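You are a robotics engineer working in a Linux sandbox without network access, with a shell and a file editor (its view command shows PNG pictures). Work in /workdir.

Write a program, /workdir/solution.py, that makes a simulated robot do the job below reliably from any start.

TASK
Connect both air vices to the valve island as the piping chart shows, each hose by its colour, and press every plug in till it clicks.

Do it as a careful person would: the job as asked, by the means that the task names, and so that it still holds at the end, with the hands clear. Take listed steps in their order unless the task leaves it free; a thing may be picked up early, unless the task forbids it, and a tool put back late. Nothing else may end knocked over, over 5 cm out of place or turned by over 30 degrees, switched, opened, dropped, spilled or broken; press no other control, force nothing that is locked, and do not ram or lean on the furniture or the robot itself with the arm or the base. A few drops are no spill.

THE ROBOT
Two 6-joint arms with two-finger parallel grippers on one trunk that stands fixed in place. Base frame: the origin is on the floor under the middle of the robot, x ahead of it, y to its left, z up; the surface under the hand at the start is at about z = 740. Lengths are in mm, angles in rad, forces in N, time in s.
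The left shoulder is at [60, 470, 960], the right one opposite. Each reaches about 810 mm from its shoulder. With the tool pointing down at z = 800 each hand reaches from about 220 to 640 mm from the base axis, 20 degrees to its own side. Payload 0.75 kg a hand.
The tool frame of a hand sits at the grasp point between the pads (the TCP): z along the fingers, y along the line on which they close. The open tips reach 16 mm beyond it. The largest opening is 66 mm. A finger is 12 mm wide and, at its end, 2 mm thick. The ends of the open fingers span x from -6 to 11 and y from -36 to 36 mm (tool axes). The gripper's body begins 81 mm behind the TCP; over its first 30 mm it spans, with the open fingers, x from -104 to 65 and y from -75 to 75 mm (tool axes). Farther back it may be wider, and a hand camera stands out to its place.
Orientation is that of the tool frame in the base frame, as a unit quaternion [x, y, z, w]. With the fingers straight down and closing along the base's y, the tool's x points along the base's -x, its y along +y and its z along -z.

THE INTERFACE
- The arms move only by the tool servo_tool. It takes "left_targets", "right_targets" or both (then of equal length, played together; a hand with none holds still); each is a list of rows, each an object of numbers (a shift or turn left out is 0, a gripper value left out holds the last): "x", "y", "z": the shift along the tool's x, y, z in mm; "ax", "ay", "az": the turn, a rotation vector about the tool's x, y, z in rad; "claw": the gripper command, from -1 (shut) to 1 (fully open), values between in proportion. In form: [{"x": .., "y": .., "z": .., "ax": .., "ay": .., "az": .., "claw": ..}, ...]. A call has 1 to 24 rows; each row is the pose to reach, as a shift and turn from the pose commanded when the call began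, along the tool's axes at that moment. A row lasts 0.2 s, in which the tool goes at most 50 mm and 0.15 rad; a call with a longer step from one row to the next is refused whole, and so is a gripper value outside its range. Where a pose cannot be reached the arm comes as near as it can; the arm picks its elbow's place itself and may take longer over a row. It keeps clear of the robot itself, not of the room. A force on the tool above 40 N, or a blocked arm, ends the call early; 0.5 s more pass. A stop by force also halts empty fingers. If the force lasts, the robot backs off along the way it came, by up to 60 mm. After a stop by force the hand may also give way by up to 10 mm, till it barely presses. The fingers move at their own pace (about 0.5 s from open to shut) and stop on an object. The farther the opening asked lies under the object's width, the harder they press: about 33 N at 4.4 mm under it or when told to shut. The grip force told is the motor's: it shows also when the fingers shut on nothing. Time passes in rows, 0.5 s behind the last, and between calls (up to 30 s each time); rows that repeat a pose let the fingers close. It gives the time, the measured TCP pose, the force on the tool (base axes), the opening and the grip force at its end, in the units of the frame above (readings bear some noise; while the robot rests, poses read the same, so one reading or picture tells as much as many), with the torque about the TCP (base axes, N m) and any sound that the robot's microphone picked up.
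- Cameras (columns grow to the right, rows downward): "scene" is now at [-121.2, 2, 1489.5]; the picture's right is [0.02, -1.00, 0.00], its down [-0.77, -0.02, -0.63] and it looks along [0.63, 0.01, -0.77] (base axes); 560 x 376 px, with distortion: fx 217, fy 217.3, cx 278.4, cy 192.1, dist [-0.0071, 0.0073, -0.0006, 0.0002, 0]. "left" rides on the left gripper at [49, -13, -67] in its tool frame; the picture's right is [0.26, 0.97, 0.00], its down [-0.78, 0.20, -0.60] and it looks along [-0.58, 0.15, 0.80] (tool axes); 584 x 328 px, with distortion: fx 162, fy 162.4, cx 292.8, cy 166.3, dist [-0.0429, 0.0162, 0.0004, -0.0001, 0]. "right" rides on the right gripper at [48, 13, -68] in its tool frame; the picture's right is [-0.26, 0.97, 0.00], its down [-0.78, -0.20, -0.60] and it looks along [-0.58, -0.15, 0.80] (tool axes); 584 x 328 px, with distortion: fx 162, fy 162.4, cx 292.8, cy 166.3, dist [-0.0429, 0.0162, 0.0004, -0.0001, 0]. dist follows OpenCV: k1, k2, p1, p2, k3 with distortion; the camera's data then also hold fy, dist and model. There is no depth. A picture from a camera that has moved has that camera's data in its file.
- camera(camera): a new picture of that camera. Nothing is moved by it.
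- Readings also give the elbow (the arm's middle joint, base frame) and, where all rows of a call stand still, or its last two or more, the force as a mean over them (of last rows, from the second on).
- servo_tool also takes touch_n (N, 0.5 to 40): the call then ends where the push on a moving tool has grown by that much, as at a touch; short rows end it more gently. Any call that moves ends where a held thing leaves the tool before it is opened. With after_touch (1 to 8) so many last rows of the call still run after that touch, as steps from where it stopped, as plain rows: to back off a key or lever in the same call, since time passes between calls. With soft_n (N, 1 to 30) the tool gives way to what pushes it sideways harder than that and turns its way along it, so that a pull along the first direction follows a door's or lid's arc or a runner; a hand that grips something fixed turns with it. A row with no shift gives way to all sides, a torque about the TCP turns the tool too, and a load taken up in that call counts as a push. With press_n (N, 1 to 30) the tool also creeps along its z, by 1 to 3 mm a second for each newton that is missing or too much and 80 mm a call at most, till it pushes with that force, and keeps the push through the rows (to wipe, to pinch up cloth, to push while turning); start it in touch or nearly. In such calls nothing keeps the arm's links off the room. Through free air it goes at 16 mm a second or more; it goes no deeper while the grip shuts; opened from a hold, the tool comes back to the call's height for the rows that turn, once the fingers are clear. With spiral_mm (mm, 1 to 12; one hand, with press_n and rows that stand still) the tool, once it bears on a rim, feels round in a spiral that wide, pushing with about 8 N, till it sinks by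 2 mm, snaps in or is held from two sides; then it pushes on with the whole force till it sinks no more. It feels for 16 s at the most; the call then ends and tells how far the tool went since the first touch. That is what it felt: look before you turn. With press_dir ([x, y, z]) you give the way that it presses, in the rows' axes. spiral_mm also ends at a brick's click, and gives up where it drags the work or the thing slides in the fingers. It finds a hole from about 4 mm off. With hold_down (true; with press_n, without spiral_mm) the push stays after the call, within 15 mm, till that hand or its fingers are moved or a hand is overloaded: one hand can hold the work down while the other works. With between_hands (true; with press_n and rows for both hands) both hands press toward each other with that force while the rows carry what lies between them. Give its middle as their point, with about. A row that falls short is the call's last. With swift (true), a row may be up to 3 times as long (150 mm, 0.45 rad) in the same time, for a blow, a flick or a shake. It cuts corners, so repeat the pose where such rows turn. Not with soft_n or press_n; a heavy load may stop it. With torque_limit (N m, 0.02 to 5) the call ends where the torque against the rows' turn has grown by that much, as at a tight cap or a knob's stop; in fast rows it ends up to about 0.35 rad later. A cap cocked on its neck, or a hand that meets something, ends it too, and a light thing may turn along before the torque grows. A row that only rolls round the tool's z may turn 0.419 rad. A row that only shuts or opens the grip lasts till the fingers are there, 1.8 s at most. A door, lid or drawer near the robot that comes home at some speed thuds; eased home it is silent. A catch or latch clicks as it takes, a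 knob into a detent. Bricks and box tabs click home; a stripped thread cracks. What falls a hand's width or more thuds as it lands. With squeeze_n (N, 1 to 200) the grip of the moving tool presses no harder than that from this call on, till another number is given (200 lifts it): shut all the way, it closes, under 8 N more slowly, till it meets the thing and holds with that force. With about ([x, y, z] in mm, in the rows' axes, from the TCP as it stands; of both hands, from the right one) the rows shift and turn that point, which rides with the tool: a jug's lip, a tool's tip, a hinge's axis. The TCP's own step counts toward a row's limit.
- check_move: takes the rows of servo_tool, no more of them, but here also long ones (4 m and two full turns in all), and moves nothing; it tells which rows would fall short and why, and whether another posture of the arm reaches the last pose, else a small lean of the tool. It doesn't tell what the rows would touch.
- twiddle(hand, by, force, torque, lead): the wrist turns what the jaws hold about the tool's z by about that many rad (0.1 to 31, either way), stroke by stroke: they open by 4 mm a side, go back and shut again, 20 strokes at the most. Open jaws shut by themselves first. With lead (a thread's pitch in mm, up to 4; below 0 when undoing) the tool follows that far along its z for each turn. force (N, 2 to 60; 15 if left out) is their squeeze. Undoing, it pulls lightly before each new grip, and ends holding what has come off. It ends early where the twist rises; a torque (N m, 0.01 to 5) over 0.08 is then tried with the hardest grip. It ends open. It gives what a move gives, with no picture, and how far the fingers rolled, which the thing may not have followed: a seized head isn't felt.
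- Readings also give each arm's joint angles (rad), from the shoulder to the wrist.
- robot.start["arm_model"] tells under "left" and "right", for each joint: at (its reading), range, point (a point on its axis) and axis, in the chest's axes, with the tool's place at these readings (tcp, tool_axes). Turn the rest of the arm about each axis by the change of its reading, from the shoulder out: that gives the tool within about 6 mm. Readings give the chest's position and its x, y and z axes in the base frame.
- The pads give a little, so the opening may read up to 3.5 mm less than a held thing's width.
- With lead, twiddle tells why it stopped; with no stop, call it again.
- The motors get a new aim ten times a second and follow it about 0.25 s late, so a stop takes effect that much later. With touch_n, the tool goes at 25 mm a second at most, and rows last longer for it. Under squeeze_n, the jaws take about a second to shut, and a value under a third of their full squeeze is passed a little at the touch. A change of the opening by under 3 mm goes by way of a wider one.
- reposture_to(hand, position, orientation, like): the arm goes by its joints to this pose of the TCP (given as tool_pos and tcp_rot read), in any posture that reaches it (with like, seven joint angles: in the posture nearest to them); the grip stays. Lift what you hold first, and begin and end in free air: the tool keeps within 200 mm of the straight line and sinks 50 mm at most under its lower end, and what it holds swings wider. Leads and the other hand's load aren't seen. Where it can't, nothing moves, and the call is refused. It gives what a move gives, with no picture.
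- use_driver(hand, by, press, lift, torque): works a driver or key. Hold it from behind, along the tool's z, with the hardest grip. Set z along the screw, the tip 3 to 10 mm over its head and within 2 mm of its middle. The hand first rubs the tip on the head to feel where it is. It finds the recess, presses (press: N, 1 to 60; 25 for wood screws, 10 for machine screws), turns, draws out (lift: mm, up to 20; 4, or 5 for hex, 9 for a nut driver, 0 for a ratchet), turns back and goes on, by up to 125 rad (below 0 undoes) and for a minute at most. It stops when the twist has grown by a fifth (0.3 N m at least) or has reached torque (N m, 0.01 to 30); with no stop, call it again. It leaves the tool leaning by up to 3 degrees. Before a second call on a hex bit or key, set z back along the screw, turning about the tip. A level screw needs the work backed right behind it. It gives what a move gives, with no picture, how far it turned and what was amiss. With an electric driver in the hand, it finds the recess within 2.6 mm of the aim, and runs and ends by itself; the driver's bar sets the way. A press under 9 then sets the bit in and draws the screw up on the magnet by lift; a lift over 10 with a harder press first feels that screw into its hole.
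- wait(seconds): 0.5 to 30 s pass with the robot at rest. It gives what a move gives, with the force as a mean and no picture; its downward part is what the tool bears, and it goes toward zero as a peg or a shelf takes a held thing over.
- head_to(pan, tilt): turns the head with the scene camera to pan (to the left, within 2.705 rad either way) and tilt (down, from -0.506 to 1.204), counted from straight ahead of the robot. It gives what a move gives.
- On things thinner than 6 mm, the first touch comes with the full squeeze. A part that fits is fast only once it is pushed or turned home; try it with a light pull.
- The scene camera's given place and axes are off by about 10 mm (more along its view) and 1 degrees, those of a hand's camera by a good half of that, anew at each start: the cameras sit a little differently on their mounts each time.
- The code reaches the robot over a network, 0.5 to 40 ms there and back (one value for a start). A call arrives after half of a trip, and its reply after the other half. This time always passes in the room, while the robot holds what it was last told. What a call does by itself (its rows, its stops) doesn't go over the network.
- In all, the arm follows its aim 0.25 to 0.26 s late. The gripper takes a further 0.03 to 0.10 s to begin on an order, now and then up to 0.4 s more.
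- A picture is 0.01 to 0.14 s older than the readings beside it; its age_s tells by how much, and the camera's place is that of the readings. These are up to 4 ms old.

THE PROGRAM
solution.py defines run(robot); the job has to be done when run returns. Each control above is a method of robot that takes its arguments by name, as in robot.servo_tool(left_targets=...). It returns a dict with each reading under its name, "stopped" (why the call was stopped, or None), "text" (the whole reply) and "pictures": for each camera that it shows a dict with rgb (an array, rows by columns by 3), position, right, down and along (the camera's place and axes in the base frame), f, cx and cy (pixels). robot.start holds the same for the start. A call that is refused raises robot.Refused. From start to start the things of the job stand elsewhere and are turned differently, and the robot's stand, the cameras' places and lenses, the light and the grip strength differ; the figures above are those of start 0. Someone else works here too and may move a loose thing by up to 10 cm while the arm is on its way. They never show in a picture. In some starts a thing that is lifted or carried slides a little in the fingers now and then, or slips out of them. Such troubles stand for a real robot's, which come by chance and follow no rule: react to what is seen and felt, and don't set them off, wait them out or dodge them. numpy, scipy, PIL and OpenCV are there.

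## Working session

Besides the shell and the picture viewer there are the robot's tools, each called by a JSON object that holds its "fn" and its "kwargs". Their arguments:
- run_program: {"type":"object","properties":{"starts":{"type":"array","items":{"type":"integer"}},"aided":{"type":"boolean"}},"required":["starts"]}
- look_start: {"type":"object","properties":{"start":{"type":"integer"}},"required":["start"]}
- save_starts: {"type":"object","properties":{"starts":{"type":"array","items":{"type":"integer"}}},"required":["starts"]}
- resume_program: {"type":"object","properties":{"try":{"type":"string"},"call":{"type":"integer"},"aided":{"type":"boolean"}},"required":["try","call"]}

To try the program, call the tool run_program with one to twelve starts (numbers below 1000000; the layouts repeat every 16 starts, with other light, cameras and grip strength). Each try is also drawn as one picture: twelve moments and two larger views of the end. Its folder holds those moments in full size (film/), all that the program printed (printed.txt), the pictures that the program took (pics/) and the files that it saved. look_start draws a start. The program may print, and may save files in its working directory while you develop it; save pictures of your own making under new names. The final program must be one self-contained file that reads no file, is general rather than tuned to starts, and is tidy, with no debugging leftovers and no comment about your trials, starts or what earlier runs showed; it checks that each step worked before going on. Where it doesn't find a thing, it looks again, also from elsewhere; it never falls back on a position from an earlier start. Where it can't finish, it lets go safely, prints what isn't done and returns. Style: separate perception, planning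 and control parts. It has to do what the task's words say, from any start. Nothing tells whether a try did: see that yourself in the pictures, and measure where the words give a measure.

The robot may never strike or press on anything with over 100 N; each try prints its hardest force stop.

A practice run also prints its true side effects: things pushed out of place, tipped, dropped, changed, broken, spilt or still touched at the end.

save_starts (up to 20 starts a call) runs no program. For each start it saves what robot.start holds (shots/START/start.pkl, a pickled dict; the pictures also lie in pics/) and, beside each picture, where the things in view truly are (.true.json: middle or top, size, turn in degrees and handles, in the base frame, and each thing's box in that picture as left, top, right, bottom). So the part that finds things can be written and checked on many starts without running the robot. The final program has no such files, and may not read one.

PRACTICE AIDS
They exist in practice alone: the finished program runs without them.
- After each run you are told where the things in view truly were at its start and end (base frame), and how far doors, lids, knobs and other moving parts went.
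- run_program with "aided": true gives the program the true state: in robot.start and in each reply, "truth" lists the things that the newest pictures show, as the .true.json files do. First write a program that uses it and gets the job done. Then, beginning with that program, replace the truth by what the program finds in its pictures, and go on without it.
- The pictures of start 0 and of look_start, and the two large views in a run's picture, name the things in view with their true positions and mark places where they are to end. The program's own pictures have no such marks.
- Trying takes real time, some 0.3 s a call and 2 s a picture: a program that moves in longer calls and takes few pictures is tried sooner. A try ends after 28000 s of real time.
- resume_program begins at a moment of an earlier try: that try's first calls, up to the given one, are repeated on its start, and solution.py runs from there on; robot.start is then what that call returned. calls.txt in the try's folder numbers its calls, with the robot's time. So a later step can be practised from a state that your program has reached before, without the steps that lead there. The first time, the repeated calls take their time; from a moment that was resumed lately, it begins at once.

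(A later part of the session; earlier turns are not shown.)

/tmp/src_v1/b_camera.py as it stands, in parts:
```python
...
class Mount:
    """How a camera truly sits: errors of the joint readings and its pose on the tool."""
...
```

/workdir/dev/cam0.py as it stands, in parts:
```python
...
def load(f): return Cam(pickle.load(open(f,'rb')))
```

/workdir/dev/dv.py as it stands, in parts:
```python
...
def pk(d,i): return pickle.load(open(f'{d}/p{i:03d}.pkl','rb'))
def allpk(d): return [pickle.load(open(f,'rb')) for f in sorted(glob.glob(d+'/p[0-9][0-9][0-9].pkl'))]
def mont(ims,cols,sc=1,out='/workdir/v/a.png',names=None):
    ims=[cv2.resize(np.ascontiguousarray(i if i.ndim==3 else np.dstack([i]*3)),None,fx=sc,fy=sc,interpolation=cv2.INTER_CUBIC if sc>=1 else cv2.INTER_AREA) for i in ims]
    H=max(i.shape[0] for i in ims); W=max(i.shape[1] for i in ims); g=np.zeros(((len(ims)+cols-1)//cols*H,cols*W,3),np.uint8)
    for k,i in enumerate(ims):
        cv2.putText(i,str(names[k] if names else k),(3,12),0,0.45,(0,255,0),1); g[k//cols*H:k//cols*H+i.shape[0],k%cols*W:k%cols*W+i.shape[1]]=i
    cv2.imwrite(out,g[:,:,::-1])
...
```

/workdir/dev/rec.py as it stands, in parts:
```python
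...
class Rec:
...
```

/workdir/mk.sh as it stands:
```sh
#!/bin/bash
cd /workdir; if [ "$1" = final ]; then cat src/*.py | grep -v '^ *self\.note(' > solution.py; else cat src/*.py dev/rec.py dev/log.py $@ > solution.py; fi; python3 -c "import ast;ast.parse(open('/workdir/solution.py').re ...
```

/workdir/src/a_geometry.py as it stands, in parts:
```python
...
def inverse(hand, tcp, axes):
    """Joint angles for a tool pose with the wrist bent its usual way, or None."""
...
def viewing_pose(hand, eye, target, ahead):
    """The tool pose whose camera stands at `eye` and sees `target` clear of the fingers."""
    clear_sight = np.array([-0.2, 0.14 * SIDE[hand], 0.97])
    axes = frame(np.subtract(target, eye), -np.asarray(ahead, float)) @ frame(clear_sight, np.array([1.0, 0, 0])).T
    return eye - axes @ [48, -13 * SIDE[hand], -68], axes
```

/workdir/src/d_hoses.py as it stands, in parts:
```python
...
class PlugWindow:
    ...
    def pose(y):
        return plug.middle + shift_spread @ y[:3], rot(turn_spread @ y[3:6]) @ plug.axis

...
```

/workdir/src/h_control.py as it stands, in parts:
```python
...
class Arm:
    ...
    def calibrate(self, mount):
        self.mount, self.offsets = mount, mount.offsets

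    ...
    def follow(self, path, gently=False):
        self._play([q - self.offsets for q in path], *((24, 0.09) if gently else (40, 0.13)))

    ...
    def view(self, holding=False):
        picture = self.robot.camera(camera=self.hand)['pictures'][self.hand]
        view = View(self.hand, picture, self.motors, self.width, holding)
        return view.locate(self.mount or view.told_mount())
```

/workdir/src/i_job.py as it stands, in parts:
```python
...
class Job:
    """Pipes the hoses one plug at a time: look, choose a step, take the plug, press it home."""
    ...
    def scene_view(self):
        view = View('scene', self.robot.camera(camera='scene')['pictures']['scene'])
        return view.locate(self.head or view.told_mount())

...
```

{"fn": "run_program", "kwargs": {"starts": [2,0,6,9], "aided": true}}

```text
start 2: the program ran to its end; ended at 927 s after 550 calls; force stops 0; side effects: none; picture: runs/014_start2/film.png
truly, at the start (base frame, mm): blue air hose middle [246.0, -37.0, 744.0]; blue hose plug middle [261.0, 175.0, 748.0], turned -152.0 degrees; blue hose plug middle [230.0, -250.0, 748.0], turned -130.0 degrees; yellow air hose middle [332.0, -3.0, 744.0]; yellow hose plug middle [321.0, 210.0, 748.0], turned 167.0 degrees; yellow hose plug middle [321.0, -214.0, 748.0], turned 42.0 degrees; blue air hose middle [334.0, 68.0, 748.0]; blue hose plug middle [350.0, 278.0, 748.0], turned 1.0 degrees; blue hose plug middle [272.0, -135.0, 749.0], turned 160.0 degrees; yellow air hose middle [401.0, 32.0, 744.0]; yellow hose plug middle [408.0, 245.0, 748.0], turned -151.0 degrees; yellow hose plug middle [395.0, -181.0, 748.0], turned -150.0 degrees; piping chart middle [714.0, -28.0, 873.0], turned -86.0 degrees
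truly, at the end (base frame, mm): blue air hose middle [508.0, 191.0, 934.0]; blue hose plug middle [510.0, 265.0, 835.0], turned 19.0 degrees; blue hose plug middle [510.0, 138.0, 813.0], turned 89.0 degrees; yellow air hose middle [506.0, -117.0, 929.0]; yellow hose plug middle [509.0, -18.0, 813.0], turned 30.0 degrees; yellow hose plug middle [510.0, -225.0, 835.0], turned -96.0 degrees; blue air hose middle [512.0, -49.0, 931.0]; blue hose plug middle [511.0, 34.0, 814.0], turned 145.0 degrees; blue hose plug middle [511.0, -145.0, 836.0], turned 95.0 degrees; yellow air hose middle [519.0, 206.0, 919.0]; yellow hose plug middle [510.0, 345.0, 836.0], turned -64.0 degrees; yellow hose plug middle [510.0, 86.0, 813.0], turned 154.0 degrees
t 5 match 0.70 w 14.8
[463 p134 t779] hold held [ 1.59 -0.   14.16] lean 25.1 y 0.00 world [505.15 273.15 863.22] tilt 0 true[510. 266. 863.] tilt 5 match 0.70 w 14.8
[463 p134 t779] mouth shift [-0.63  0.13 -0.27] at [503.67 272.99 822.73]
[468 p134 t788] over tip-mouth(fwd,left,up) [ 0.03 -0.08  5.87] tilt 0 w 14.8
[469 p134 t792] felt tip-mouth(fwd,left,up) [ 3.16 -0.12 -5.35] tilt 1 w 14.8 F [-3.5, 1.7, 1.3] click False the left tool went since the first touch: [0.9, 0.7, -5.7] stopped in row 4 (left hand): it sank and bears again, or is held from two 
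    call 472 servo_tool ['heard: snap']
[472 p134 t795] pressed tip-mouth(fwd,left,up) [  1.75  -0.04 -11.73] tilt 1 w 14.8 F [9.2, -4.6, 16.9] click True 
A blue plug has clicked into CLAMP 1.
[497 p143 t824] look views 9 seated [0.89, 0.91, 0.57, 0.92, 0.82, 0.89, 0.9] b0.76 [382  17 756]48 CLAMP 1 | b0.71 CLAMP 2 A2 | y0.74 B1 OPEN 1 | y0.75 OPEN 2 B2
[497 p143 t824] step blue [382.  17. 756.] -> A1 left lean 25 side [-0.62 -0.27  0.74] w 34.0 reach 11.0 heading 0 cost 3.0
[501 p144 t842] aim [381.91  18.45 755.59] tilt 47 ax [-0.57 -0.46 -0.68] true[385.  12. 757.] tilt 49 match 0.66 rev 0.55
[506 p145 t857] aim [381.72  18.59 756.64] tilt 47 ax [-0.56 -0.47 -0.68] true[385.  12. 757.] tilt 49 match 0.83 rev 0.69
[508 p145 t862] down err(tool) [-0.54 -1.51 -2.19] dz 2.4 reach 11.0 lean 25 w 33.9
[509 p145 t863] shut held [4.07 0.   9.44] lean 24.9 y 0.00 w 15.1
[514 p146 t872] hold held [ 2.67 -0.   10.88] lean 24.9 y 0.00 world [508.2  146.37 855.37] tilt 0 true[513. 139. 856.] tilt 2 match 0.74 w 14.8
[516 p147 t874] hold held [ 2.57 -0.   10.99] lean 24.9 y 0.00 world [506.71 144.72 838.91] tilt 0 true[512. 137. 839.] tilt 2 match 0.72 w 14.8
[516 p147 t874] mouth shift [-0.53  0.61 -0.43] at [505.45 146.   800.57]
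[522 p147 t886] over tip-mouth(fwd,left,up) [0.4  0.07 5.07] tilt 0 w 14.8
[523 p147 t896] felt tip-mouth(fwd,left,up) [ 1.36 -0.32 -9.3 ] tilt 2 w 14.8 F [-1.9, 0.5, 0.9] click False the left tool went since the first touch: [0.0, 0.1, -6.1] stopped in row 4 (left hand): it sank and bears again, or is held from two 
    call 525 servo_tool ['heard: snap']
[525 p147 t898] pressed tip-mouth(fwd,left,up) [  1.    -0.32 -11.54] tilt 2 w 14.8 F [11.0, -9.3, 11.7] click True 
A blue plug has clicked into A1.
[550 p156 t927] look views 9 seated [0.89, 0.89, 0.89, 0.87, 0.92, 0.91, 0.89, 0.9] b0.74 CLAMP 1 A1 | b0.70 CLAMP 2 A2 | y0.67 B1 OPEN 1 | y0.75 OPEN 2 B2
All four hoses are connected.

start 0: the program ran to its end; ended at 1028 s after 583 calls; force stops 2, the hardest at 40 N; side effects: none; picture: runs/014_start0/film.png
truly, at the start (base frame, mm): blue air hose middle [234.0, 114.0, 744.0]; blue hose plug middle [224.0, 327.0, 748.0], turned -145.0 degrees; blue hose plug middle [244.0, -98.0, 748.0], turned -124.0 degrees; yellow air hose middle [296.0, 41.0, 744.0]; yellow hose plug middle [313.0, 253.0, 748.0], turned 3.0 degrees; yellow hose plug middle [279.0, -171.0, 748.0], turned -163.0 degrees; blue air hose middle [343.0, 172.0, 744.0]; blue hose plug middle [304.0, 381.0, 748.0], turned -132.0 degrees; blue hose plug middle [382.0, -38.0, 748.0], turned -117.0 degrees; yellow air hose middle [418.0, -52.0, 744.0]; yellow hose plug middle [424.0, 161.0, 748.0], turned -150.0 degrees; yellow hose plug middle [412.0, -265.0, 748.0], turned -150.0 degrees; piping chart middle [730.0, 90.0, 873.0], turned -98.0 degrees
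truly, at the end (base frame, mm): blue air hose middle [511.0, -53.0, 931.0]; blue hose plug middle [509.0, 34.0, 813.0], turned 89.0 degrees; blue hose plug middle [510.0, -145.0, 835.0], turned 170.0 degrees; yellow air hose middle [516.0, 219.0, 919.0]; yellow hose plug middle [511.0, 345.0, 836.0], turned 166.0 degrees; yellow hose plug middle [510.0, 86.0, 816.0], turned 178.0 degrees; blue air hose middle [511.0, 188.0, 935.0]; blue hose plug middle [510.0, 265.0, 836.0], turned 4.0 degrees; blue hose plug middle [509.0, 138.0, 813.0], turned 134.0 degrees; yellow air hose middle [514.0, -118.0, 929.0]; yellow hose plug middle [509.0, -18.0, 814.0], turned 25.0 degrees; yellow hose plug middle [510.0, -225.0, 835.0], turned -175.0 degrees
 510. -144.  862.] tilt 0 match 0.81 w 16.3
[497 p155 t883] mouth shift [-0.12  0.32 -0.06] at [ 511.36 -143.57  822.94]
[503 p155 t895] over tip-mouth(fwd,left,up) [0.73 0.34 5.66] tilt 0 w 16.3
[504 p155 t906] felt tip-mouth(fwd,left,up) [ 1.45 -0.55 -7.71] tilt 4 w 14.9 F [1.4, 0.7, 0.0] click False the right tool went since the first touch: [-1.1, -2.0, -7.5] stopped in row 4 (right hand): it sank and bears again, or is held from two
    call 507 servo_tool ['heard: snap']
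[507 p155 t910] pressed tip-mouth(fwd,left,up) [ -0.13  -0.57 -12.55] tilt 3 w 14.9 F [2.4, -0.7, 20.8] click True 
A blue plug has clicked into CLAMP 2.
[533 p164 t941] look views 9 seated [0.85, 0.9, 0.84, 0.82, 0.78, 0.88, 0.88] b0.79 CLAMP 2 [363  92 757]50 | b0.70 CLAMP 1 A1 | y0.61 B1 OPEN 1 | y0.71 OPEN 2 B2
[533 p164 t941] step blue [363.  92. 757.] -> A2 left lean 35 side [-0.61  0.25  0.75] w 34.0 reach 11.0 heading 0 cost 2.6
[535 p165 t951] aim [363.93  92.02 756.34] tilt 49 ax [-0.59  0.47 -0.65] true[364.  91. 756.] tilt 50 match 0.71 rev 0.59
[538 p166 t956] aim [364.69  92.69 755.81] tilt 49 ax [-0.59  0.47 -0.65] true[364.  91. 756.] tilt 50 match 0.87 rev 0.71
[545 p166 t970] down err(tool) [-0.34  1.1   0.5 ] dz -0.3 reach 11.0 lean 35 w 33.6
[546 p166 t971] shut held [ 5.34 -0.    8.68] lean 34.9 y 0.00 w 14.9
[550 p167 t979] hold held [4.58 0.   8.52] lean 34.9 y 0.00 world [510.33  33.83 851.14] tilt 1 true[508.  33. 852.] tilt 2 match 0.85 w 14.9
[552 p168 t981] hold held [4.6  0.   8.15] lean 34.9 y 0.00 world [510.5   34.96 840.3 ] tilt 0 true[509.  34. 841.] tilt 2 match 0.82 w 14.9
[552 p168 t981] mouth shift [-0.53  0.56 -0.07] at [510.53  35.58 800.93]
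[557 p168 t992] over tip-mouth(fwd,left,up) [-0.36 -0.4   5.76] tilt 0 w 14.9
    call 558 servo_tool ['heard: snap']
[558 p168 t1000] felt tip-mouth(fwd,left,up) [  0.61  -0.7  -10.93] tilt 1 w 14.9 F [-4.9, 7.6, 2.0] click True the left tool went since the first touch: [0.4, -0.3, -5.7] stopped in row 4 (left hand): it sank and bears again, or is held from two 
[558 p168 t1000] pressed tip-mouth(fwd,left,up) [  0.61  -0.7  -10.93] tilt 1 w 14.9 F [-4.9, 7.6, 2.0] click True the left tool went since the first touch: [0.4, -0.3, -5.7] stopped in row 4 (left hand): it sank and bears again, or is held from two 
A blue plug has clicked into A2.
[583 p177 t1028] look views 9 seated [0.85, 0.9, 0.83, 0.81, 0.87, 0.85, 0.89, 0.89] b0.70 A1 CLAMP 1 | y0.61 B1 OPEN 1 | y0.72 B2 OPEN 2
All four hoses are connected.

start 6: the program ran to its end; ended at 838 s after 481 calls; force stops 0; side effects: none; picture: runs/014_start6/film.png
truly, at the start (base frame, mm): blue air hose middle [299.0, 170.0, 744.0]; blue hose plug middle [286.0, 382.0, 748.0], turned -145.0 degrees; blue hose plug middle [310.0, -43.0, 748.0], turned -123.0 degrees; yellow air hose middle [332.0, 47.0, 744.0]; yellow hose plug middle [346.0, 259.0, 748.0], turned -153.0 degrees; yellow hose plug middle [319.0, -166.0, 748.0], turned -152.0 degrees; blue air hose middle [451.0, 210.0, 748.0]; blue hose plug middle [465.0, 422.0, 748.0], turned -180.0 degrees; blue hose plug middle [422.0, -1.0, 748.0], turned -14.0 degrees; yellow air hose middle [417.0, 78.0, 744.0]; yellow hose plug middle [373.0, 287.0, 748.0], turned 177.0 degrees; yellow hose plug middle [445.0, -132.0, 748.0], turned 128.0 degrees
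truly, at the end (base frame, mm): blue air hose middle [563.0, -2.0, 932.0]; blue hose plug middle [559.0, 84.0, 813.0], turned 54.0 degrees; blue hose plug middle [561.0, -95.0, 836.0], turned -163.0 degrees; yellow air hose middle [558.0, 257.0, 919.0]; yellow hose plug middle [560.0, 395.0, 836.0], turned -41.0 degrees; yellow hose plug middle [560.0, 136.0, 814.0], turned 158.0 degrees; blue air hose middle [563.0, 243.0, 936.0]; blue hose plug middle [560.0, 315.0, 836.0], turned -124.0 degrees; blue hose plug middle [559.0, 188.0, 814.0], turned -151.0 degrees; yellow air hose middle [568.0, -66.0, 928.0]; yellow hose plug middle [560.0, 32.0, 813.0], turned 26.0 degrees; yellow hose plug middle [560.0, -175.0, 835.0], turned -156.0 degrees
true[562. -95. 860.] tilt 1 match 0.75 w 17.1
[400 p117 t708] mouth shift [ 0.63 -0.29  1.15] at [569.67 -94.35 824.15]
[406 p117 t720] over tip-mouth(fwd,left,up) [0.42 0.19 6.08] tilt 0 w 17.1
    call 407 servo_tool ['heard: snap']
[407 p117 t732] felt tip-mouth(fwd,left,up) [  2.48   0.2  -10.01] tilt 2 w 16.8 F [-3.8, -4.0, 2.5] click True the right tool went since the first touch: [0.3, 0.4, -6.9] stopped in row 4 (right hand): it sank and bears again, or is held from two
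[407 p117 t732] pressed tip-mouth(fwd,left,up) [  2.48   0.2  -10.01] tilt 2 w 16.8 F [-3.8, -4.0, 2.5] click True the right tool went since the first touch: [0.3, 0.4, -6.9] stopped in row 4 (right hand): it sank and bears again, or is held from two
A blue plug has clicked into CLAMP 2.
[432 p126 t760] look views 9 seated [0.84, 0.89, 0.89, 0.69, 0.74, 0.88, 0.88] b0.68 [428 144 756]48 CLAMP 2 | b0.43 A1 CLAMP 1 | y0.53 B1 OPEN 1 | y0.62 B2 OPEN 2
[432 p126 t760] step blue [428. 144. 756.] -> A2 left lean 35 side [-0.64  0.24  0.73] w 34.0 reach 11.0 heading 0 cost 2.6
[434 p127 t768] aim [427.7  144.69 756.58] tilt 48 ax [-0.6   0.44 -0.67] true[420. 144. 757.] tilt 48 match 0.84 rev 0.66
[437 p128 t773] aim [427.69 144.82 756.75] tilt 48 ax [-0.61  0.43 -0.67] true[420. 144. 757.] tilt 48 match 0.70 rev 0.48
[440 p128 t779] down err(tool) [-1.01  0.12 -0.69] dz 0.8 reach 11.0 lean 35 w 33.9
[441 p128 t780] shut held [ 6.2  -0.    9.29] lean 34.9 y 0.00 w 17.1
[445 p129 t788] hold held [ 4.33  0.   10.99] lean 34.9 y 0.00 world [569.75  87.29 853.8 ] tilt 0 true[560.  86. 854.] tilt 2 match 0.82 w 17.1
[447 p130 t790] hold held [ 3.74 -0.   11.86] lean 34.9 y 0.00 world [569.8   85.32 840.39] tilt 0 true[559.  84. 840.] tilt 1 match 0.81 w 17.1
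[447 p130 t790] mouth shift [0.05 1.01 0.3 ] at [568.36  86.18 801.3 ]
[453 p130 t803] over tip-mouth(fwd,left,up) [-0.35  0.68  5.69] tilt 0 w 17.1
[454 p130 t806] felt tip-mouth(fwd,left,up) [ 1.24 -0.78 -5.43] tilt 1 w 17.1 F [-2.2, 3.2, 0.8] click False the left tool went since the first touch: [0.4, -1.4, -6.3] stopped in row 4 (left hand): it sank and bears again, or is held from two 
    call 456 servo_tool ['heard: snap']
[456 p130 t808] pressed tip-mouth(fwd,left,up) [  1.53  -0.27 -10.96] tilt 1 w 17.1 F [0.3, 1.5, 17.0] click True 
A blue plug has clicked into A2.
[481 p139 t838] look views 9 seated [0.84, 0.89, 0.89, 0.84, 0.86, 0.87, 0.88, 0.88] b0.65 A2 CLAMP 2 | y0.52 OPEN 1 B1 | y0.63 B2 OPEN 2
All four hoses are connected.

start 9: the program ran to its end; ended at 884 s after 482 calls; force stops 0; side effects: none; picture: runs/014_start9/film.png
truly, at the start (base frame, mm): blue air hose middle [311.0, 130.0, 744.0]; blue hose plug middle [345.0, 340.0, 748.0], turned -158.0 degrees; blue hose plug middle [276.0, -80.0, 748.0], turned -136.0 degrees; yellow air hose middle [391.0, -140.0, 744.0]; yellow hose plug middle [362.0, 71.0, 748.0], turned -141.0 degrees; yellow hose plug middle [419.0, -351.0, 748.0], turned -140.0 degrees; blue air hose middle [432.0, 87.0, 744.0]; blue hose plug middle [445.0, 300.0, 748.0], turned 112.0 degrees; blue hose plug middle [424.0, -126.0, 748.0], turned 121.0 degrees; yellow air hose middle [454.0, -33.0, 744.0]; yellow hose plug middle [448.0, 180.0, 748.0], turned 150.0 degrees; yellow hose plug middle [456.0, -247.0, 748.0], turned 156.0 degrees
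truly, at the end (base frame, mm): blue air hose middle [561.0, -102.0, 931.0]; blue hose plug middle [560.0, -16.0, 813.0], turned 96.0 degrees; blue hose plug middle [560.0, -195.0, 835.0], turned -176.0 degrees; yellow air hose middle [564.0, -168.0, 928.0]; yellow hose plug middle [560.0, -68.0, 813.0], turned 31.0 degrees; yellow hose plug middle [560.0, -275.0, 835.0], turned -121.0 degrees; blue air hose middle [568.0, 138.0, 935.0]; blue hose plug middle [560.0, 215.0, 835.0], turned -59.0 degrees; blue hose plug middle [560.0, 88.0, 813.0], turned -151.0 degrees; yellow air hose middle [562.0, 158.0, 919.0]; yellow hose plug middle [560.0, 294.0, 835.0], turned -62.0 degrees; yellow hose plug middle [560.0, 36.0, 813.0], turned -151.0 degrees
held [3.06 0.   9.84] lean 35.0 y -0.00 world [ 554.82 -198.    862.3 ] tilt 0 true[ 562. -194.  862.] tilt 1 match 0.78 w 17.0
[393 p115 t707] mouth shift [-0.17  0.51  0.03] at [ 553.93 -198.44  823.03]
[399 p115 t720] over tip-mouth(fwd,left,up) [-1.18  0.33  5.43] tilt 0 w 17.0
    call 400 servo_tool ['heard: snap']
[400 p115 t732] felt tip-mouth(fwd,left,up) [ -1.68  -0.39 -11.19] tilt 2 w 17.0 F [-1.7, 1.8, 3.0] click True the right tool went since the first touch: [-1.6, 0.1, -8.7] stopped in row 4 (right hand): it sank and bears again, or is held from two
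[400 p115 t732] pressed tip-mouth(fwd,left,up) [ -1.68  -0.39 -11.19] tilt 2 w 17.0 F [-1.7, 1.8, 3.0] click True the right tool went since the first touch: [-1.6, 0.1, -8.7] stopped in row 4 (right hand): it sank and bears again, or is held from two
A blue plug has clicked into CLAMP 2.
[425 p124 t760] look views 9 seated [0.82, 0.9, 0.86, 0.84, 0.66, 0.88, 0.88] b0.72 CLAMP 2 [422  64 755]50 | b0.49 A1 CLAMP 1 | y0.63 B1 OPEN 1 | y0.57 B2 OPEN 2
[425 p124 t760] step blue [422.  64. 755.] -> A2 right lean 35 side [-0.68  0.25  0.69] w 34.0 reach 11.0 heading 0 cost 2.7
[429 p125 t780] aim [422.79  63.38 754.17] tilt 48 ax [-0.41  0.63 -0.66] true[427.  67. 756.] tilt 52 match 0.63 rev 0.55
[435 p126 t797] aim [423.52  63.81 754.66] tilt 48 ax [-0.41  0.63 -0.66] true[428.  68. 756.] tilt 50 match 0.90 rev 0.72
[440 p126 t808] down err(tool) [-0.6  0.5 -0. ] dz 0.3 reach 11.0 lean 35 w 34.0
[441 p126 t809] shut held [ 4.91 -0.    8.52] lean 35.0 y -0.00 w 14.7
[447 p127 t821] hold held [10.57 -0.    4.19] lean 35.0 y -0.00 world [550.   -20.6  851.69] tilt 0 true[557. -16. 851.] tilt 7 match 0.75 w 14.9
[449 p128 t823] hold held [10.53  0.    4.27] lean 35.0 y -0.00 world [554.27 -18.2  839.89] tilt 0 true[561. -14. 840.] tilt 7 match 0.76 w 14.9
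[449 p128 t823] mouth shift [-0.64  0.23 -0.33] at [554.55 -19.44 800.67]
[455 p128 t836] over tip-mouth(fwd,left,up) [-0.2  -1.62  4.73] tilt 0 w 14.9
[456 p128 t854] felt tip-mouth(fwd,left,up) [  0.43  -1.34 -10.78] tilt 2 w 14.7 F [0.8, 2.7, 8.6] click False the right tool went since the first touch: [-1.2, -0.6, -8.2]
    call 457 servo_tool ['heard: snap']
[457 p128 t855] pressed tip-mouth(fwd,left,up) [  0.08  -1.   -13.9 ] tilt 2 w 14.7 F [2.7, 4.1, 19.5] click True 
A blue plug has clicked into A2.
[482 p137 t884] look views 9 seated [0.83, 0.9, 0.86, 0.85, 0.87, 0.85, 0.89, 0.88] b0.57 A2 CLAMP 2 | y0.62 B1 OPEN 1
All four hoses are connected.
```

```bash
cd /workdir; cat > dev/sum.sh <<'E'
#!/bin/bash
# brief of runs
for d in "$@"; do echo "== $d"; grep -E "Setback|Stopped|Not done|All four|survey| step |stopped|Traceback|Error|thud" $d/printed.txt | grep -v "felt\|pressed" | cut -c1-${W:-170}; done
E
chmod +x dev/sum.sh; dev/sum.sh runs/014_*
```

```text
== runs/014_start0
[54 p24 t67] survey support [721, 503, 12]
[91 p41 t121] step yellow [ 413. -263.  748.] -> OPEN 2 right lean 25 side [-0.01  0.    1.  ] w 34.0 reach 7.9 heading 0 cost 2.9
[159 p62 t257] step yellow [450.  35. 758.] -> B2 left lean 25 side [-0.78 -0.01  0.62] w 34.0 reach 11.0 heading 0 cost 4.1
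[233 p83 t392] step yellow [ 280. -169.  748.] -> B1 left lean 35 side [-0.01  0.    1.  ] w 34.0 reach 7.9 heading 0 cost 3.3
    call 268 servo_tool ['stopped in row 7 (left hand): the force on the tool passed its limit at 40 N (the readings are from after the stop); the commanded pose is now t
Setback: the left arm was stopped: stopped in row 7 (left hand): the force on the tool passed its limit at 40 N (the readings are from after the stop); the commanded pose
    call 269 servo_tool ['stopped in row 3 (left hand): the force on the tool passed its limit at 40 N (the readings are from after the stop); the commanded pose is now t
Setback: the left arm was stopped: stopped in row 3 (left hand): the force on the tool passed its limit at 40 N (the readings are from after the stop); the commanded pose
[312 p104 t525] step yellow [330. 357. 752.] -> OPEN 1 left lean 35 side [0.16 0.6  0.78] w 34.0 reach 8.4 heading 20 cost 1.8
[385 p125 t656] step blue [301. 380. 748.] -> CLAMP 1 left lean 35 side [-0.01 -0.    1.  ] w 34.0 reach 7.9 heading 5 cost 2.7
[433 p138 t748] step blue [412.   3. 757.] -> A1 left lean 25 side [-0.68 -0.23  0.7 ] w 34.0 reach 11.0 heading 0 cost 1.8
[480 p151 t846] step blue [245. -97. 748.] -> CLAMP 2 right lean 15 side [0.16 0.01 0.99] w 34.0 reach 6.3 heading 20 cost 6.1
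[533 p164 t941] step blue [363.  92. 757.] -> A2 left lean 35 side [-0.61  0.25  0.75] w 34.0 reach 11.0 heading 0 cost 2.6
All four hoses are connected.
== runs/014_start2
[54 p24 t68] survey support [580, 742, 37]
[73 p33 t92] step yellow [401. 249. 748.] -> OPEN 1 left lean 35 side [-0.01  0.    1.  ] w 34.0 reach 7.9 heading -45 cost 2.6
[119 p46 t181] step yellow [406.  72. 756.] -> B1 left lean 35 side [-0.31 -0.53  0.79] w 34.0 reach 11.0 heading 5 cost 2.4
[170 p59 t271] step blue [ 271. -131.  748.] -> CLAMP 2 right lean 35 side [-0.01  0.    1.  ] w 34.0 reach 7.9 heading 5 cost 3.0
[226 p72 t370] step blue [409. 119. 756.] -> A2 left lean 35 side [-0.65  0.29  0.7 ] w 34.0 reach 11.0 heading 0 cost 2.7
[275 p85 t452] step yellow [ 321. -210.  748.] -> OPEN 2 right lean 35 side [-0.01  0.    1.  ] w 34.0 reach 7.9 heading 60 cost 2.7
    call 291 servo_tool ['heard: thud']
Setback: the right arm was stopped: stopped in row 16 (right hand): the held thing left the tool; the commanded pose is now the measured one.
[339 p104 t540] step yellow [ 404. -224.  748.] -> OPEN 2 right lean 35 side [-0.01 -0.    1.  ] w 34.0 reach 7.9 heading 60 cost 2.7
[390 p117 t641] step yellow [346.  39. 756.] -> B2 right lean 35 side [-0.56  0.33  0.76] w 34.0 reach 11.0 heading 0 cost 2.8
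[441 p130 t731] step blue [256. 178. 748.] -> CLAMP 1 left lean 25 side [ 0.16 -0.01  0.99] w 34.0 reach 6.3 heading -10 cost 4.7
[497 p143 t824] step blue [382.  17. 756.] -> A1 left lean 25 side [-0.62 -0.27  0.74] w 34.0 reach 11.0 heading 0 cost 3.0
All four hoses are connected.
== runs/014_start6
[54 p24 t68] survey support [1002, 684, 12]
[73 p33 t91] step blue [471. 422. 748.] -> CLAMP 1 left lean 35 side [-0.1  0.   1. ] w 34.0 reach 7.0 heading -50 cost 3.4
[123 p46 t192] step blue [411.  52. 756.] -> A1 left lean 35 side [-0.57 -0.3   0.76] w 34.0 reach 11.0 heading 0 cost 2.9
[172 p59 t275] step yellow [ 451. -130.  748.] -> OPEN 2 right lean 25 side [-0.01 -0.    1.  ] w 34.0 reach 7.9 heading 55 cost 3.1
[242 p74 t410] step yellow [465.  79. 755.] -> B2 left lean 35 side [-0.58  0.21  0.79] w 34.0 reach 11.0 heading 0 cost 2.2
[292 p87 t501] step yellow [353. 258. 748.] -> OPEN 1 left lean 35 side [-0.01  0.    1.  ] w 34.0 reach 7.9 heading -40 cost 2.6
[339 p100 t593] step yellow [432. 150. 756.] -> B1 left lean 35 side [-0.56 -0.37  0.74] w 34.0 reach 11.0 heading 10 cost 1.8
[382 p113 t668] step blue [318. -42. 748.] -> CLAMP 2 right lean 25 side [-0.01 -0.    1.  ] w 34.0 reach 7.9 heading 10 cost 3.2
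[432 p126 t760] step blue [428. 144. 756.] -> A2 left lean 35 side [-0.64  0.24  0.73] w 34.0 reach 11.0 heading 0 cost 2.6
All four hoses are connected.
== runs/014_start9
[54 p24 t68] survey support [674, 674, 39]
[73 p33 t92] step blue [440. 296. 748.] -> CLAMP 1 left lean 35 side [-0.01  0.    1.  ] w 34.0 reach 7.9 heading -60 cost 2.7
[128 p46 t206] step blue [440. -47. 755.] -> A1 left lean 25 side [-0.65  0.05  0.76] w 34.0 reach 11.0 heading 0 cost 2.4
[178 p59 t300] step yellow [443. 175. 748.] -> OPEN 1 left lean 35 side [-0.01 -0.    1.  ] w 34.0 reach 7.9 heading -55 cost 2.6
[226 p72 t392] step yellow [456.  48. 758.] -> B1 left lean 35 side [-0.75 -0.11  0.65] w 34.0 reach 11.0 heading 0 cost 2.5
[275 p85 t480] step yellow [ 412. -354.  748.] -> OPEN 2 right lean 35 side [-0.01 -0.    1.  ] w 34.0 reach 7.9 heading 55 cost 2.7
[327 p98 t582] step yellow [397. -37. 758.] -> B2 right lean 35 side [-0.66  0.28  0.69] w 34.0 reach 11.0 heading 0 cost 2.6
[371 p111 t659] step blue [270. -82. 748.] -> CLAMP 2 right lean 35 side [-0.01  0.    1.  ] w 34.0 reach 7.9 heading 0 cost 2.9
[425 p124 t760] step blue [422.  64. 755.] -> A2 right lean 35 side [-0.68  0.25  0.69] w 34.0 reach 11.0 heading 0 cost 2.7
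All four hoses are connected.
```

View /workdir/runs/014_start0/film.png

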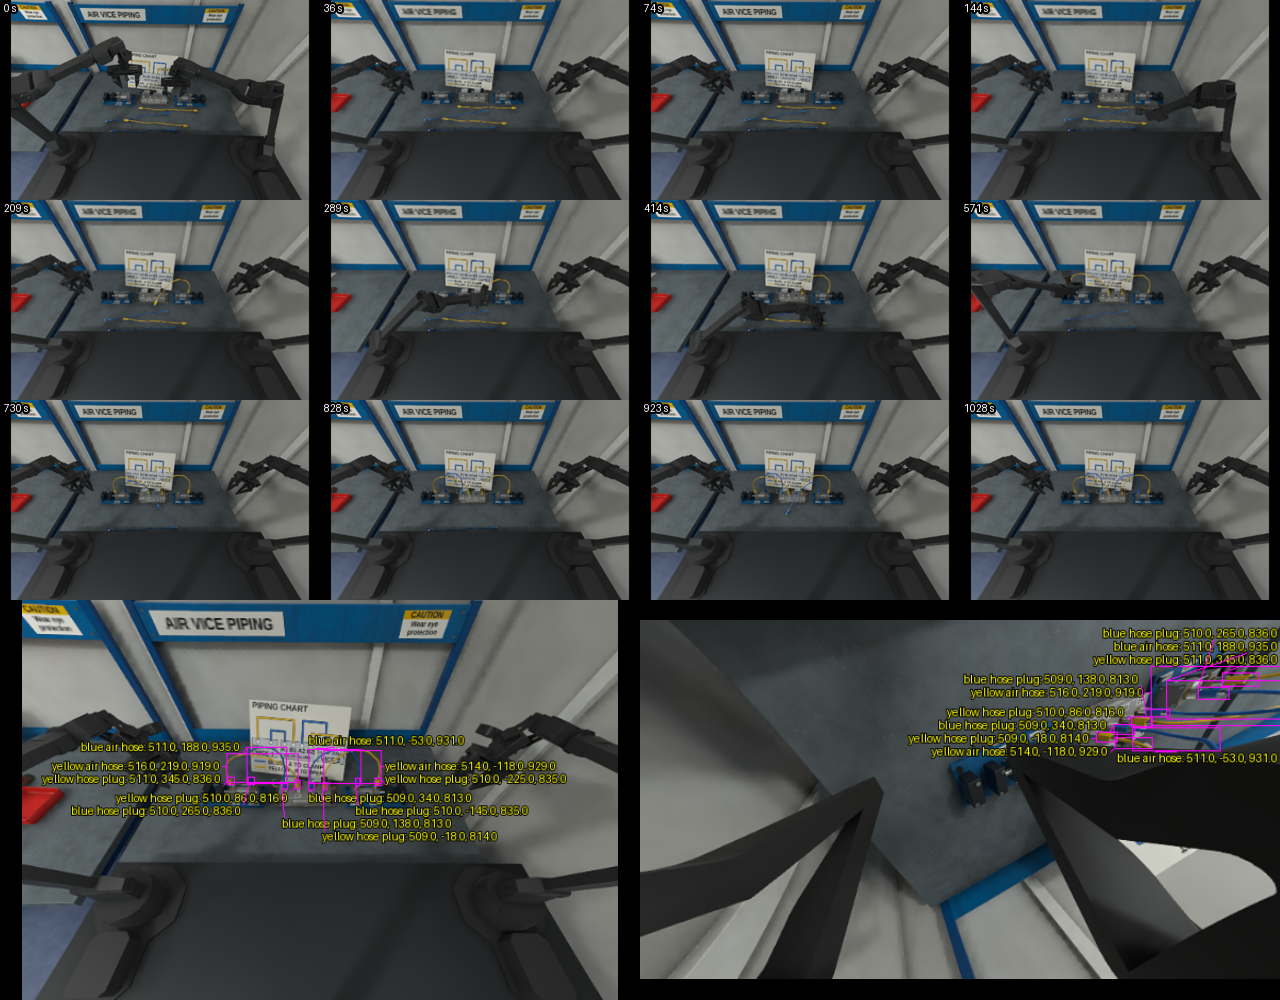

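```bash
cd /workdir && grep -n "" runs/014_start0/printed.txt | sed -n '1,75p' | cut -c1-330
```

```text
1:[54 p24 t67] survey support [721, 503, 12]
2:[91 p41 t121] look views 17 seated [] b0.74 [245 -97 748]90 [224 327 748]90 | b0.68 [381 -36 748]90 [303 380 748]90 | y0.81 [312 253 748]90 [ 280 -169  748]90 | y0.72 [ 413 -263  748]90 [423 161 748]90
3:[91 p41 t121] step yellow [ 413. -263.  748.] -> OPEN 2 right lean 25 side [-0.01  0.    1.  ] w 34.0 reach 7.9 heading 0 cost 2.9
4:[93 p42 t144] aim [ 413.19 -262.87  747.39] tilt 88 ax [-0.03 -1.    0.04] true[ 412. -265.  748.] tilt 90 match 0.89 rev 0.67
5:[97 p43 t151] aim [ 413.54 -262.92  747.2 ] tilt 88 ax [-0.03 -1.    0.04] true[ 412. -265.  748.] tilt 90 match 0.89 rev 0.73
6:[100 p43 t157] down err(tool) [-0.27 -0.05  1.47] dz -1.4 reach 7.9 lean 25 w 34.1
7:[101 p43 t159] shut held [2.64 0.   9.46] lean 25.0 y -0.00 w 17.0
8:[107 p44 t173] hold held [ 2.23 -0.    9.74] lean 25.0 y -0.00 world [ 512.22 -223.5   876.93] tilt 0 true[ 511. -225.  877.] tilt 1 match 0.78 w 17.0
9:[109 p45 t175] hold held [ 1.77  0.   10.28] lean 25.0 y -0.00 world [ 512.66 -222.94  859.93] tilt 0 true[ 510. -224.  860.] tilt 1 match 0.79 w 17.0
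10:[109 p45 t175] mouth shift [ 0.26  0.09 -0.06] at [ 511.92 -223.77  822.94]
11:[115 p45 t186] over tip-mouth(fwd,left,up) [-0.44  0.71  6.39] tilt 0 w 17.0
12:    call 116 servo_tool ['heard: snap']
13:[116 p45 t198] felt tip-mouth(fwd,left,up) [  0.98   0.   -10.98] tilt 2 w 16.8 F [0.2, -0.3, 0.3] click True the right tool went since the first touch: [-0.6, 0.7, -7.6] stopped in row 4 (right hand): it sank and bears again, or is held from two
14:[116 p45 t198] pressed tip-mouth(fwd,left,up) [  0.98   0.   -10.98] tilt 2 w 16.8 F [0.2, -0.3, 0.3] click True the right tool went since the first touch: [-0.6, 0.7, -7.6] stopped in row 4 (right hand): it sank and bears again, or is held from two
15:A yellow plug has clicked into OPEN 2.
16:[159 p62 t257] look views 17 seated [0.94] b0.73 [224 327 748]90 [245 -96 748]90 | b0.68 [303 380 748]90 [382 -36 748]90 | y0.81 [450  35 758]46 OPEN 2 | y0.80 [312 253 748]90 [ 280 -169  748]90
17:[159 p62 t257] step yellow [450.  35. 758.] -> B2 left lean 25 side [-0.78 -0.01  0.62] w 34.0 reach 11.0 heading 0 cost 4.1
18:[161 p63 t273] aim [450.4   34.9  758.19] tilt 46 ax [-0.56  0.46 -0.69] true[451.  33. 758.] tilt 44 match 0.85 rev 0.60
19:[165 p64 t280] aim [450.35  34.96 758.71] tilt 46 ax [-0.55  0.46 -0.7 ] true[451.  33. 758.] tilt 44 match 0.85 rev 0.67
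20:[172 p64 t295] down err(tool) [ 0.15  0.83 -1.04] dz 1.1 reach 11.0 lean 25 w 34.1
21:[173 p64 t296] shut held [ 2.94 -0.    8.13] lean 25.0 y -0.00 w 16.3
22:[178 p65 t306] hold held [2.47 0.   9.25] lean 25.0 y -0.00 world [512.23 -16.53 852.77] tilt 0 true[513. -18. 854.] tilt 3 match 0.78 w 16.3
23:[180 p66 t308] hold held [ 2.31 -0.    9.77] lean 25.0 y -0.00 world [512.11 -18.2  840.2 ] tilt 0 true[512. -19. 841.] tilt 4 match 0.77 w 16.3
24:[180 p66 t308] mouth shift [-0.1   0.51 -0.59] at [511.09 -16.45 800.41]
25:[186 p66 t320] over tip-mouth(fwd,left,up) [0.3  0.25 6.47] tilt 0 w 16.3
26:[187 p66 t332] felt tip-mouth(fwd,left,up) [-1.1  -0.41 -6.94] tilt 3 w 14.9 F [-2.4, 6.1, 1.1] click False the left tool went since the first touch: [-4.1, 1.2, -7.8] stopped in row 4 (left hand): it sank and bears again, or is held from two 
27:    call 190 servo_tool ['heard: snap']
28:[190 p66 t335] pressed tip-mouth(fwd,left,up) [ -0.62  -0.38 -11.45] tilt 3 w 14.9 F [4.8, -8.1, 19.5] click True 
29:A yellow plug has clicked into B2.
30:[233 p83 t392] look views 17 seated [0.89, 0.93] b0.72 [245 -97 748]90 [224 327 748]90 | b0.68 [382 -36 748]90 [303 380 748]90 | y0.81 [ 280 -169  748]90 [312 253 748]90 | y0.85 B2 OPEN 2
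31:[233 p83 t392] step yellow [ 280. -169.  748.] -> B1 left lean 35 side [-0.01  0.    1.  ] w 34.0 reach 7.9 heading 0 cost 3.3
32:[235 p84 t411] aim [ 280.11 -169.22  747.79] tilt 88 ax [-0.09 -1.   -0.04] true[ 279. -171.  748.] tilt 90 match 0.89 rev 0.71
33:[240 p85 t418] aim [ 280.32 -169.11  748.1 ] tilt 88 ax [-0.08 -1.   -0.03] true[ 279. -171.  748.] tilt 90 match 0.87 rev 0.72
34:[246 p85 t431] down err(tool) [-1.56 -0.54  1.61] dz -2.2 reach 7.9 lean 35 w 33.8
35:[247 p85 t432] shut held [2.8  0.   9.73] lean 35.4 y 0.00 w 17.0
36:[253 p86 t446] hold held [3.02 0.   9.61] lean 35.4 y 0.00 world [510.9   87.74 853.38] tilt 0 true[511.  87. 853.] tilt 1 match 0.72 w 17.0
37:[255 p87 t448] hold held [3.1  0.   9.53] lean 35.4 y 0.00 world [510.37  86.93 838.23] tilt 0 true[511.  86. 838.] tilt 0 match 0.75 w 17.0
38:[255 p87 t448] mouth shift [-0.17  0.47 -0.03] at [510.77  87.46 800.97]
39:[261 p87 t461] over tip-mouth(fwd,left,up) [ 0.84 -1.21  5.44] tilt 0 w 17.0
40:[262 p87 t469] felt tip-mouth(fwd,left,up) [ 1.07 -0.36 -8.41] tilt 0 w 17.0 F [2.4, -4.9, 1.5] click False the left tool went since the first touch: [0.8, -0.1, -7.3] stopped in row 4 (left hand): it sank and bears again, or is held from two 
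41:    call 264 servo_tool ['heard: snap']
42:[264 p87 t471] pressed tip-mouth(fwd,left,up) [  0.76  -0.15 -10.37] tilt 0 w 17.0 F [-1.3, 3.6, 16.3] click True 
43:A yellow plug has clicked into B1.
44:    call 268 servo_tool ['stopped in row 7 (left hand): the force on the tool passed its limit at 40 N (the readings are from after the stop); the commanded pose is now the measured one']
45:Setback: the left arm was stopped: stopped in row 7 (left hand): the force on the tool passed its limit at 40 N (the readings are from after the stop); the commanded pose is now the measured one.
46:    call 269 servo_tool ['stopped in row 3 (left hand): the force on the tool passed its limit at 40 N (the readings are from after the stop); the commanded pose is now the measured one']
47:Setback: the left arm was stopped: stopped in row 3 (left hand): the force on the tool passed its limit at 40 N (the readings are from after the stop); the commanded pose is now the measured one.
48:[312 p104 t525] look views 17 seated [0.86, 0.89, 0.94] b0.74 [245 -97 748]90 [224 327 748]90 | b0.71 [382 -36 748]90 [305 382 748]90 | y0.77 B1 [330 357 752]64 | y0.84 OPEN 2 B2
49:[312 p104 t525] step yellow [330. 357. 752.] -> OPEN 1 left lean 35 side [0.16 0.6  0.78] w 34.0 reach 8.4 heading 20 cost 1.8
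50:[314 p105 t539] aim [330.26 357.33 752.95] tilt 64 ax [-0.54  0.71 -0.44] true[331. 357. 752.] tilt 67 match 0.86 rev 0.68
51:[318 p106 t546] aim [331.2  357.74 753.  ] tilt 63 ax [-0.53  0.72 -0.45] true[331. 357. 752.] tilt 67 match 0.76 rev 0.59
52:[325 p106 t560] down err(tool) [-0.92  0.46 -0.65] dz 0.3 reach 9.5 lean 35 w 33.4
53:[326 p106 t562] shut held [ 4.62 -0.    9.34] lean 34.9 y -0.00 w 14.9
54:[332 p107 t575] hold held [ 4.17 -0.    8.73] lean 34.9 y -0.00 world [510.43 344.58 876.7 ] tilt 0 true[512. 344. 876.] tilt 5 match 0.81 w 14.9
55:[335 p108 t579] hold held [ 4.17 -0.    8.78] lean 34.9 y -0.00 world [509.91 346.57 860.31] tilt 0 true[511. 346. 859.] tilt 5 match 0.81 w 14.9
56:[335 p108 t579] mouth shift [0.05 0.27 0.26] at [510.38 346.14 823.26]
57:[341 p108 t590] over tip-mouth(fwd,left,up) [-1.19  1.08  7.36] tilt 0 w 14.9
58:    call 342 servo_tool ['heard: snap']
59:[342 p108 t601] felt tip-mouth(fwd,left,up) [-0.28 -0.14 -9.26] tilt 1 w 14.9 F [-2.5, -1.6, 2.3] click True the left tool went since the first touch: [0.0, 0.2, -4.9] stopped in row 4 (left hand): it sank and bears again, or is held from two 
60:[342 p108 t601] pressed tip-mouth(fwd,left,up) [-0.28 -0.14 -9.26] tilt 1 w 14.9 F [-2.5, -1.6, 2.3] click True the left tool went since the first touch: [0.0, 0.2, -4.9] stopped in row 4 (left hand): it sank and bears again, or is held from two 
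61:A yellow plug has clicked into OPEN 1.
62:[385 p125 t656] look views 17 seated [0.92, 0.86, 0.9, 0.93] b0.74 [225 327 748]90 [245 -97 748]90 | b0.71 [381 -36 748]90 [301 380 748]90 | y0.79 OPEN 1 B1 | y0.85 B2 OPEN 2
63:[385 p125 t656] step blue [301. 380. 748.] -> CLAMP 1 left lean 35 side [-0.01 -0.    1.  ] w 34.0 reach 7.9 heading 5 cost 2.7
64:[387 p126 t672] aim [301.99 380.54 747.61] tilt 90 ax [-0.25  0.97  0.01] true[302. 381. 748.] tilt 90 match 0.88 rev 0.68
65:[390 p127 t677] aim [302.18 380.57 747.89] tilt 90 ax [-0.24  0.97  0.01] true[302. 381. 748.] tilt 90 match 0.89 rev 0.73
66:[393 p127 t683] down err(tool) [-0.5   0.63  1.67] dz -1.6 reach 7.9 lean 35 w 34.1
67:[394 p127 t684] shut held [ 3.07 -0.    9.82] lean 35.2 y 0.00 w 17.0
68:[399 p128 t696] hold held [ 2.73 -0.   10.18] lean 35.2 y 0.00 world [511.25 266.65 874.26] tilt 0 true[510. 266. 874.] tilt 1 match 0.71 w 17.0
69:[401 p129 t698] hold held [ 3.  -0.   9.8] lean 35.2 y 0.00 world [510.97 265.21 860.83] tilt 0 true[510. 264. 861.] tilt 0 match 0.72 w 17.0
70:[401 p129 t698] mouth shift [0.23 0.43 0.05] at [510.75 266.34 823.05]
71:[407 p129 t711] over tip-mouth(fwd,left,up) [-0.34  1.06  4.44] tilt 0 w 17.0
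72:    call 408 servo_tool ['heard: snap']
73:[408 p129 t720] felt tip-mouth(fwd,left,up) [ -0.06  -0.31 -10.13] tilt 0 w 17.0 F [-3.6, 1.9, 2.0] click True the left tool went since the first touch: [0.0, 0.0, -4.9] stopped in row 4 (left hand): it sank and bears again, or is held from two 
74:[408 p129 t720] pressed tip-mouth(fwd,left,up) [ -0.06  -0.31 -10.13] tilt 0 w 17.0 F [-3.6, 1.9, 2.0] click True the left tool went since the first touch: [0.0, 0.0, -4.9] stopped in row 4 (left hand): it sank and bears again, or is held from two 
75:A blue plug has clicked into CLAMP 1.
```

```bash
cd /workdir && sed -n '258,275p' runs/014_start0/calls.txt | cut -c1-420; python3 - <<'E'
exec(open('/workdir/dev/dv.py').read())
d='runs/014_start0'
last=None
for i,p in enumerate(allpk(d)):
    for t in p['truth'] or []:
        if 'plug' in t['name'] and abs(t['centre'][1]-86)<4 and abs(t['centre'][0]-510)<4:
            if t['centre']!=last: print(i,p['call'],t)
            last=t['centre']
E
ls runs/014_start0 | grep -v pkl; ls runs/014_start0/film
```

```text
258 454.4 s servo_tool
259 456.5 s servo_tool
260 458.6 s servo_tool
261 460.7 s servo_tool
262 468.9 s servo_tool
263 470.0 s servo_tool
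264 471.1 s servo_tool
265 472.6 s servo_tool
266 473.9 s servo_tool
267 475.8 s servo_tool
268 477.8 s servo_tool
269 478.8 s servo_tool
270 481.4 s servo_tool
271 482.5 s servo_tool
272 483.2 s reposture_to
273 484.1 s servo_tool
274 485.0 s servo_tool
275 485.8 s reposture_to
86 253 {'name': 'yellow hose plug', 'centre': [511.0, 87.0, 853.0], 'size': [16.0, 18.0, 46.0], 'yaw': -179.0, 'tilt': 1, 'foot_top_z': [830.0, 876.0]}
87 255 {'name': 'yellow hose plug', 'centre': [511.0, 86.0, 838.0], 'size': [16.0, 18.0, 46.0], 'yaw': -179.0, 'tilt': 0, 'foot_top_z': [815.0, 861.0]}
88 276 {'name': 'yellow hose plug', 'centre': [510.0, 86.0, 816.0], 'size': [16.0, 18.0, 46.0], 'yaw': 179.0, 'tilt': 0, 'foot_top_z': [793.0, 839.0]}
calls.txt
film
film.png
pics
printed.txt
solution.py
state042.pk
state063.pk
state084.pk
state105.pk
state126.pk
state139.pk
state152.pk
state165.pk
state178.pk
00_0s.png
01_36s.png
02_74s.png
03_144s.png
04_209s.png
05_289s.png
06_414s.png
07_571s.png
08_730s.png
09_828s.png
10_923s.png
11_1028s.png
```

```bash
cd /workdir && cat > dev/r1.py <<'E'

def run(robot):
    robot=Rec(robot); job=Job(robot)
    S=pickle.load(open('/workdir/runs/014_start0/state084.pk','rb'))
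    job.head=Mount(*S['mounts']['scene'])
    for h,a in job.arms.items(): a.calibrate(Mount(*S['mounts'][h]))
    a=job.arms['left']; a.opening=30
    print(a.pose[0]); job.scene_view(); a.view()
    r=job.arms['right']
    r.follow([inverse('right',*viewing_pose('right',np.array([330,-130,950.]),np.array([420,130,870.]),(0,0,1)))]); r.view()
E
./mk.sh dev/r1.py
```

```text
1879 solution.py
```

{"fn": "resume_program", "kwargs": {"try": "014_start0", "call": 268, "aided": true}}

```text
start 0: the program ran to its end; ended at 482 s after 4 calls; force stops 1, the hardest at 40 N; side effects: hose yellow is still touched; picture: runs/015_start0/film.png
truly, at the start (base frame, mm): blue air hose middle [234.0, 114.0, 744.0]; blue hose plug middle [224.0, 327.0, 748.0], turned -145.0 degrees; blue hose plug middle [244.0, -98.0, 748.0], turned -124.0 degrees; yellow air hose middle [296.0, 41.0, 744.0]; yellow hose plug middle [313.0, 253.0, 748.0], turned 3.0 degrees; yellow hose plug middle [279.0, -171.0, 748.0], turned -163.0 degrees; blue air hose middle [343.0, 172.0, 744.0]; blue hose plug middle [304.0, 381.0, 748.0], turned -132.0 degrees; blue hose plug middle [382.0, -38.0, 748.0], turned -117.0 degrees; yellow air hose middle [418.0, -52.0, 744.0]; yellow hose plug middle [424.0, 161.0, 748.0], turned -150.0 degrees; yellow hose plug middle [412.0, -265.0, 748.0], turned -150.0 degrees; piping chart middle [730.0, 90.0, 873.0], turned -98.0 degrees
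truly, at the end (base frame, mm): blue air hose middle [234.0, 114.0, 744.0]; blue hose plug middle [224.0, 327.0, 748.0], turned -145.0 degrees; blue hose plug middle [244.0, -98.0, 748.0], turned -124.0 degrees; yellow air hose middle [452.0, 217.0, 855.0]; yellow hose plug middle [327.0, 328.0, 758.0], turned 66.0 degrees; yellow hose plug middle [510.0, 87.0, 816.0], turned -178.0 degrees; blue air hose middle [345.0, 172.0, 744.0]; blue hose plug middle [306.0, 382.0, 748.0], turned 104.0 degrees; blue hose plug middle [382.0, -38.0, 748.0], turned 86.0 degrees; yellow air hose middle [513.0, -118.0, 929.0]; yellow hose plug middle [509.0, -18.0, 814.0], turned 25.0 degrees; piping chart middle [730.0, 90.0, 873.0], turned -98.0 degrees
[443.47 229.86 897.2 ]
```

```bash
cd /workdir && python3 - <<'E'
exec(open('/workdir/dev/dv.py').read())
d='runs/015_start0'
ps=allpk(d)
mont([ps[0]['rgb'][60:250,130:420].repeat(2,0).repeat(2,1),ps[1]['rgb'],ps[2]['rgb'],pk('runs/014_start0',87)['rgb']],2,1.3)
print(ps[0]['reading'])
E
```

```text
{'stopped': None, 't': 477.8, 'left_tool_pos': [442.4, 229.8, 898.0], 'left_tcp_rot': [0.005, 0.948, 0.141, 0.285], 'left_ft_force': [-3.2, -3.1, -2.6], 'left_moment': [0.13, 0.16, -0.05], 'left_width': 27.8, 'left_grasp_force': 0.0, 'left_joint angles': [0.819, 0.326, 0.0, 1.838, -0.796, 0.935, 1.281], 'left_elbow': [164.0, 359.0, 1224.9], 'right_tool_pos': [346.1, -417.2, 1006.5], 'right_tcp_rot': [0.002, 0.983, 0.186, -0.001], 'right_ft_force': [0.1, 0.9, -0.6], 'right_moment': [0.0, 0.05, 0.0], 'right_width': 66.0, 'right_grasp_force': 0.1, 'right_joint angles': [-0.07, -0.209, 0.0, 2.026, 0.38, 1.368, -0.152], 'right_elbow': [56.1, -470.1, 1265.9], "left joints allow a turn about the tool's z of": [4.363, -1.745], 'chest position':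 [0.3, -0.1, 959.9], 'chest axes': [[1.0, 0.0001, -0.0002], [-0.0001, 1.0, 0.0003], [0.0002, -0.0003, 1.0]], 'head pan, tilt': [0.002, 0.901], 'stops so far': '1, the hardest at 40 N', 'stopped in row 7 (left hand)': 'the force on the tool passed its limit at 40 N (the readings are from after the stop); the commanded pose is now the measured one', 'taken': ''}
```

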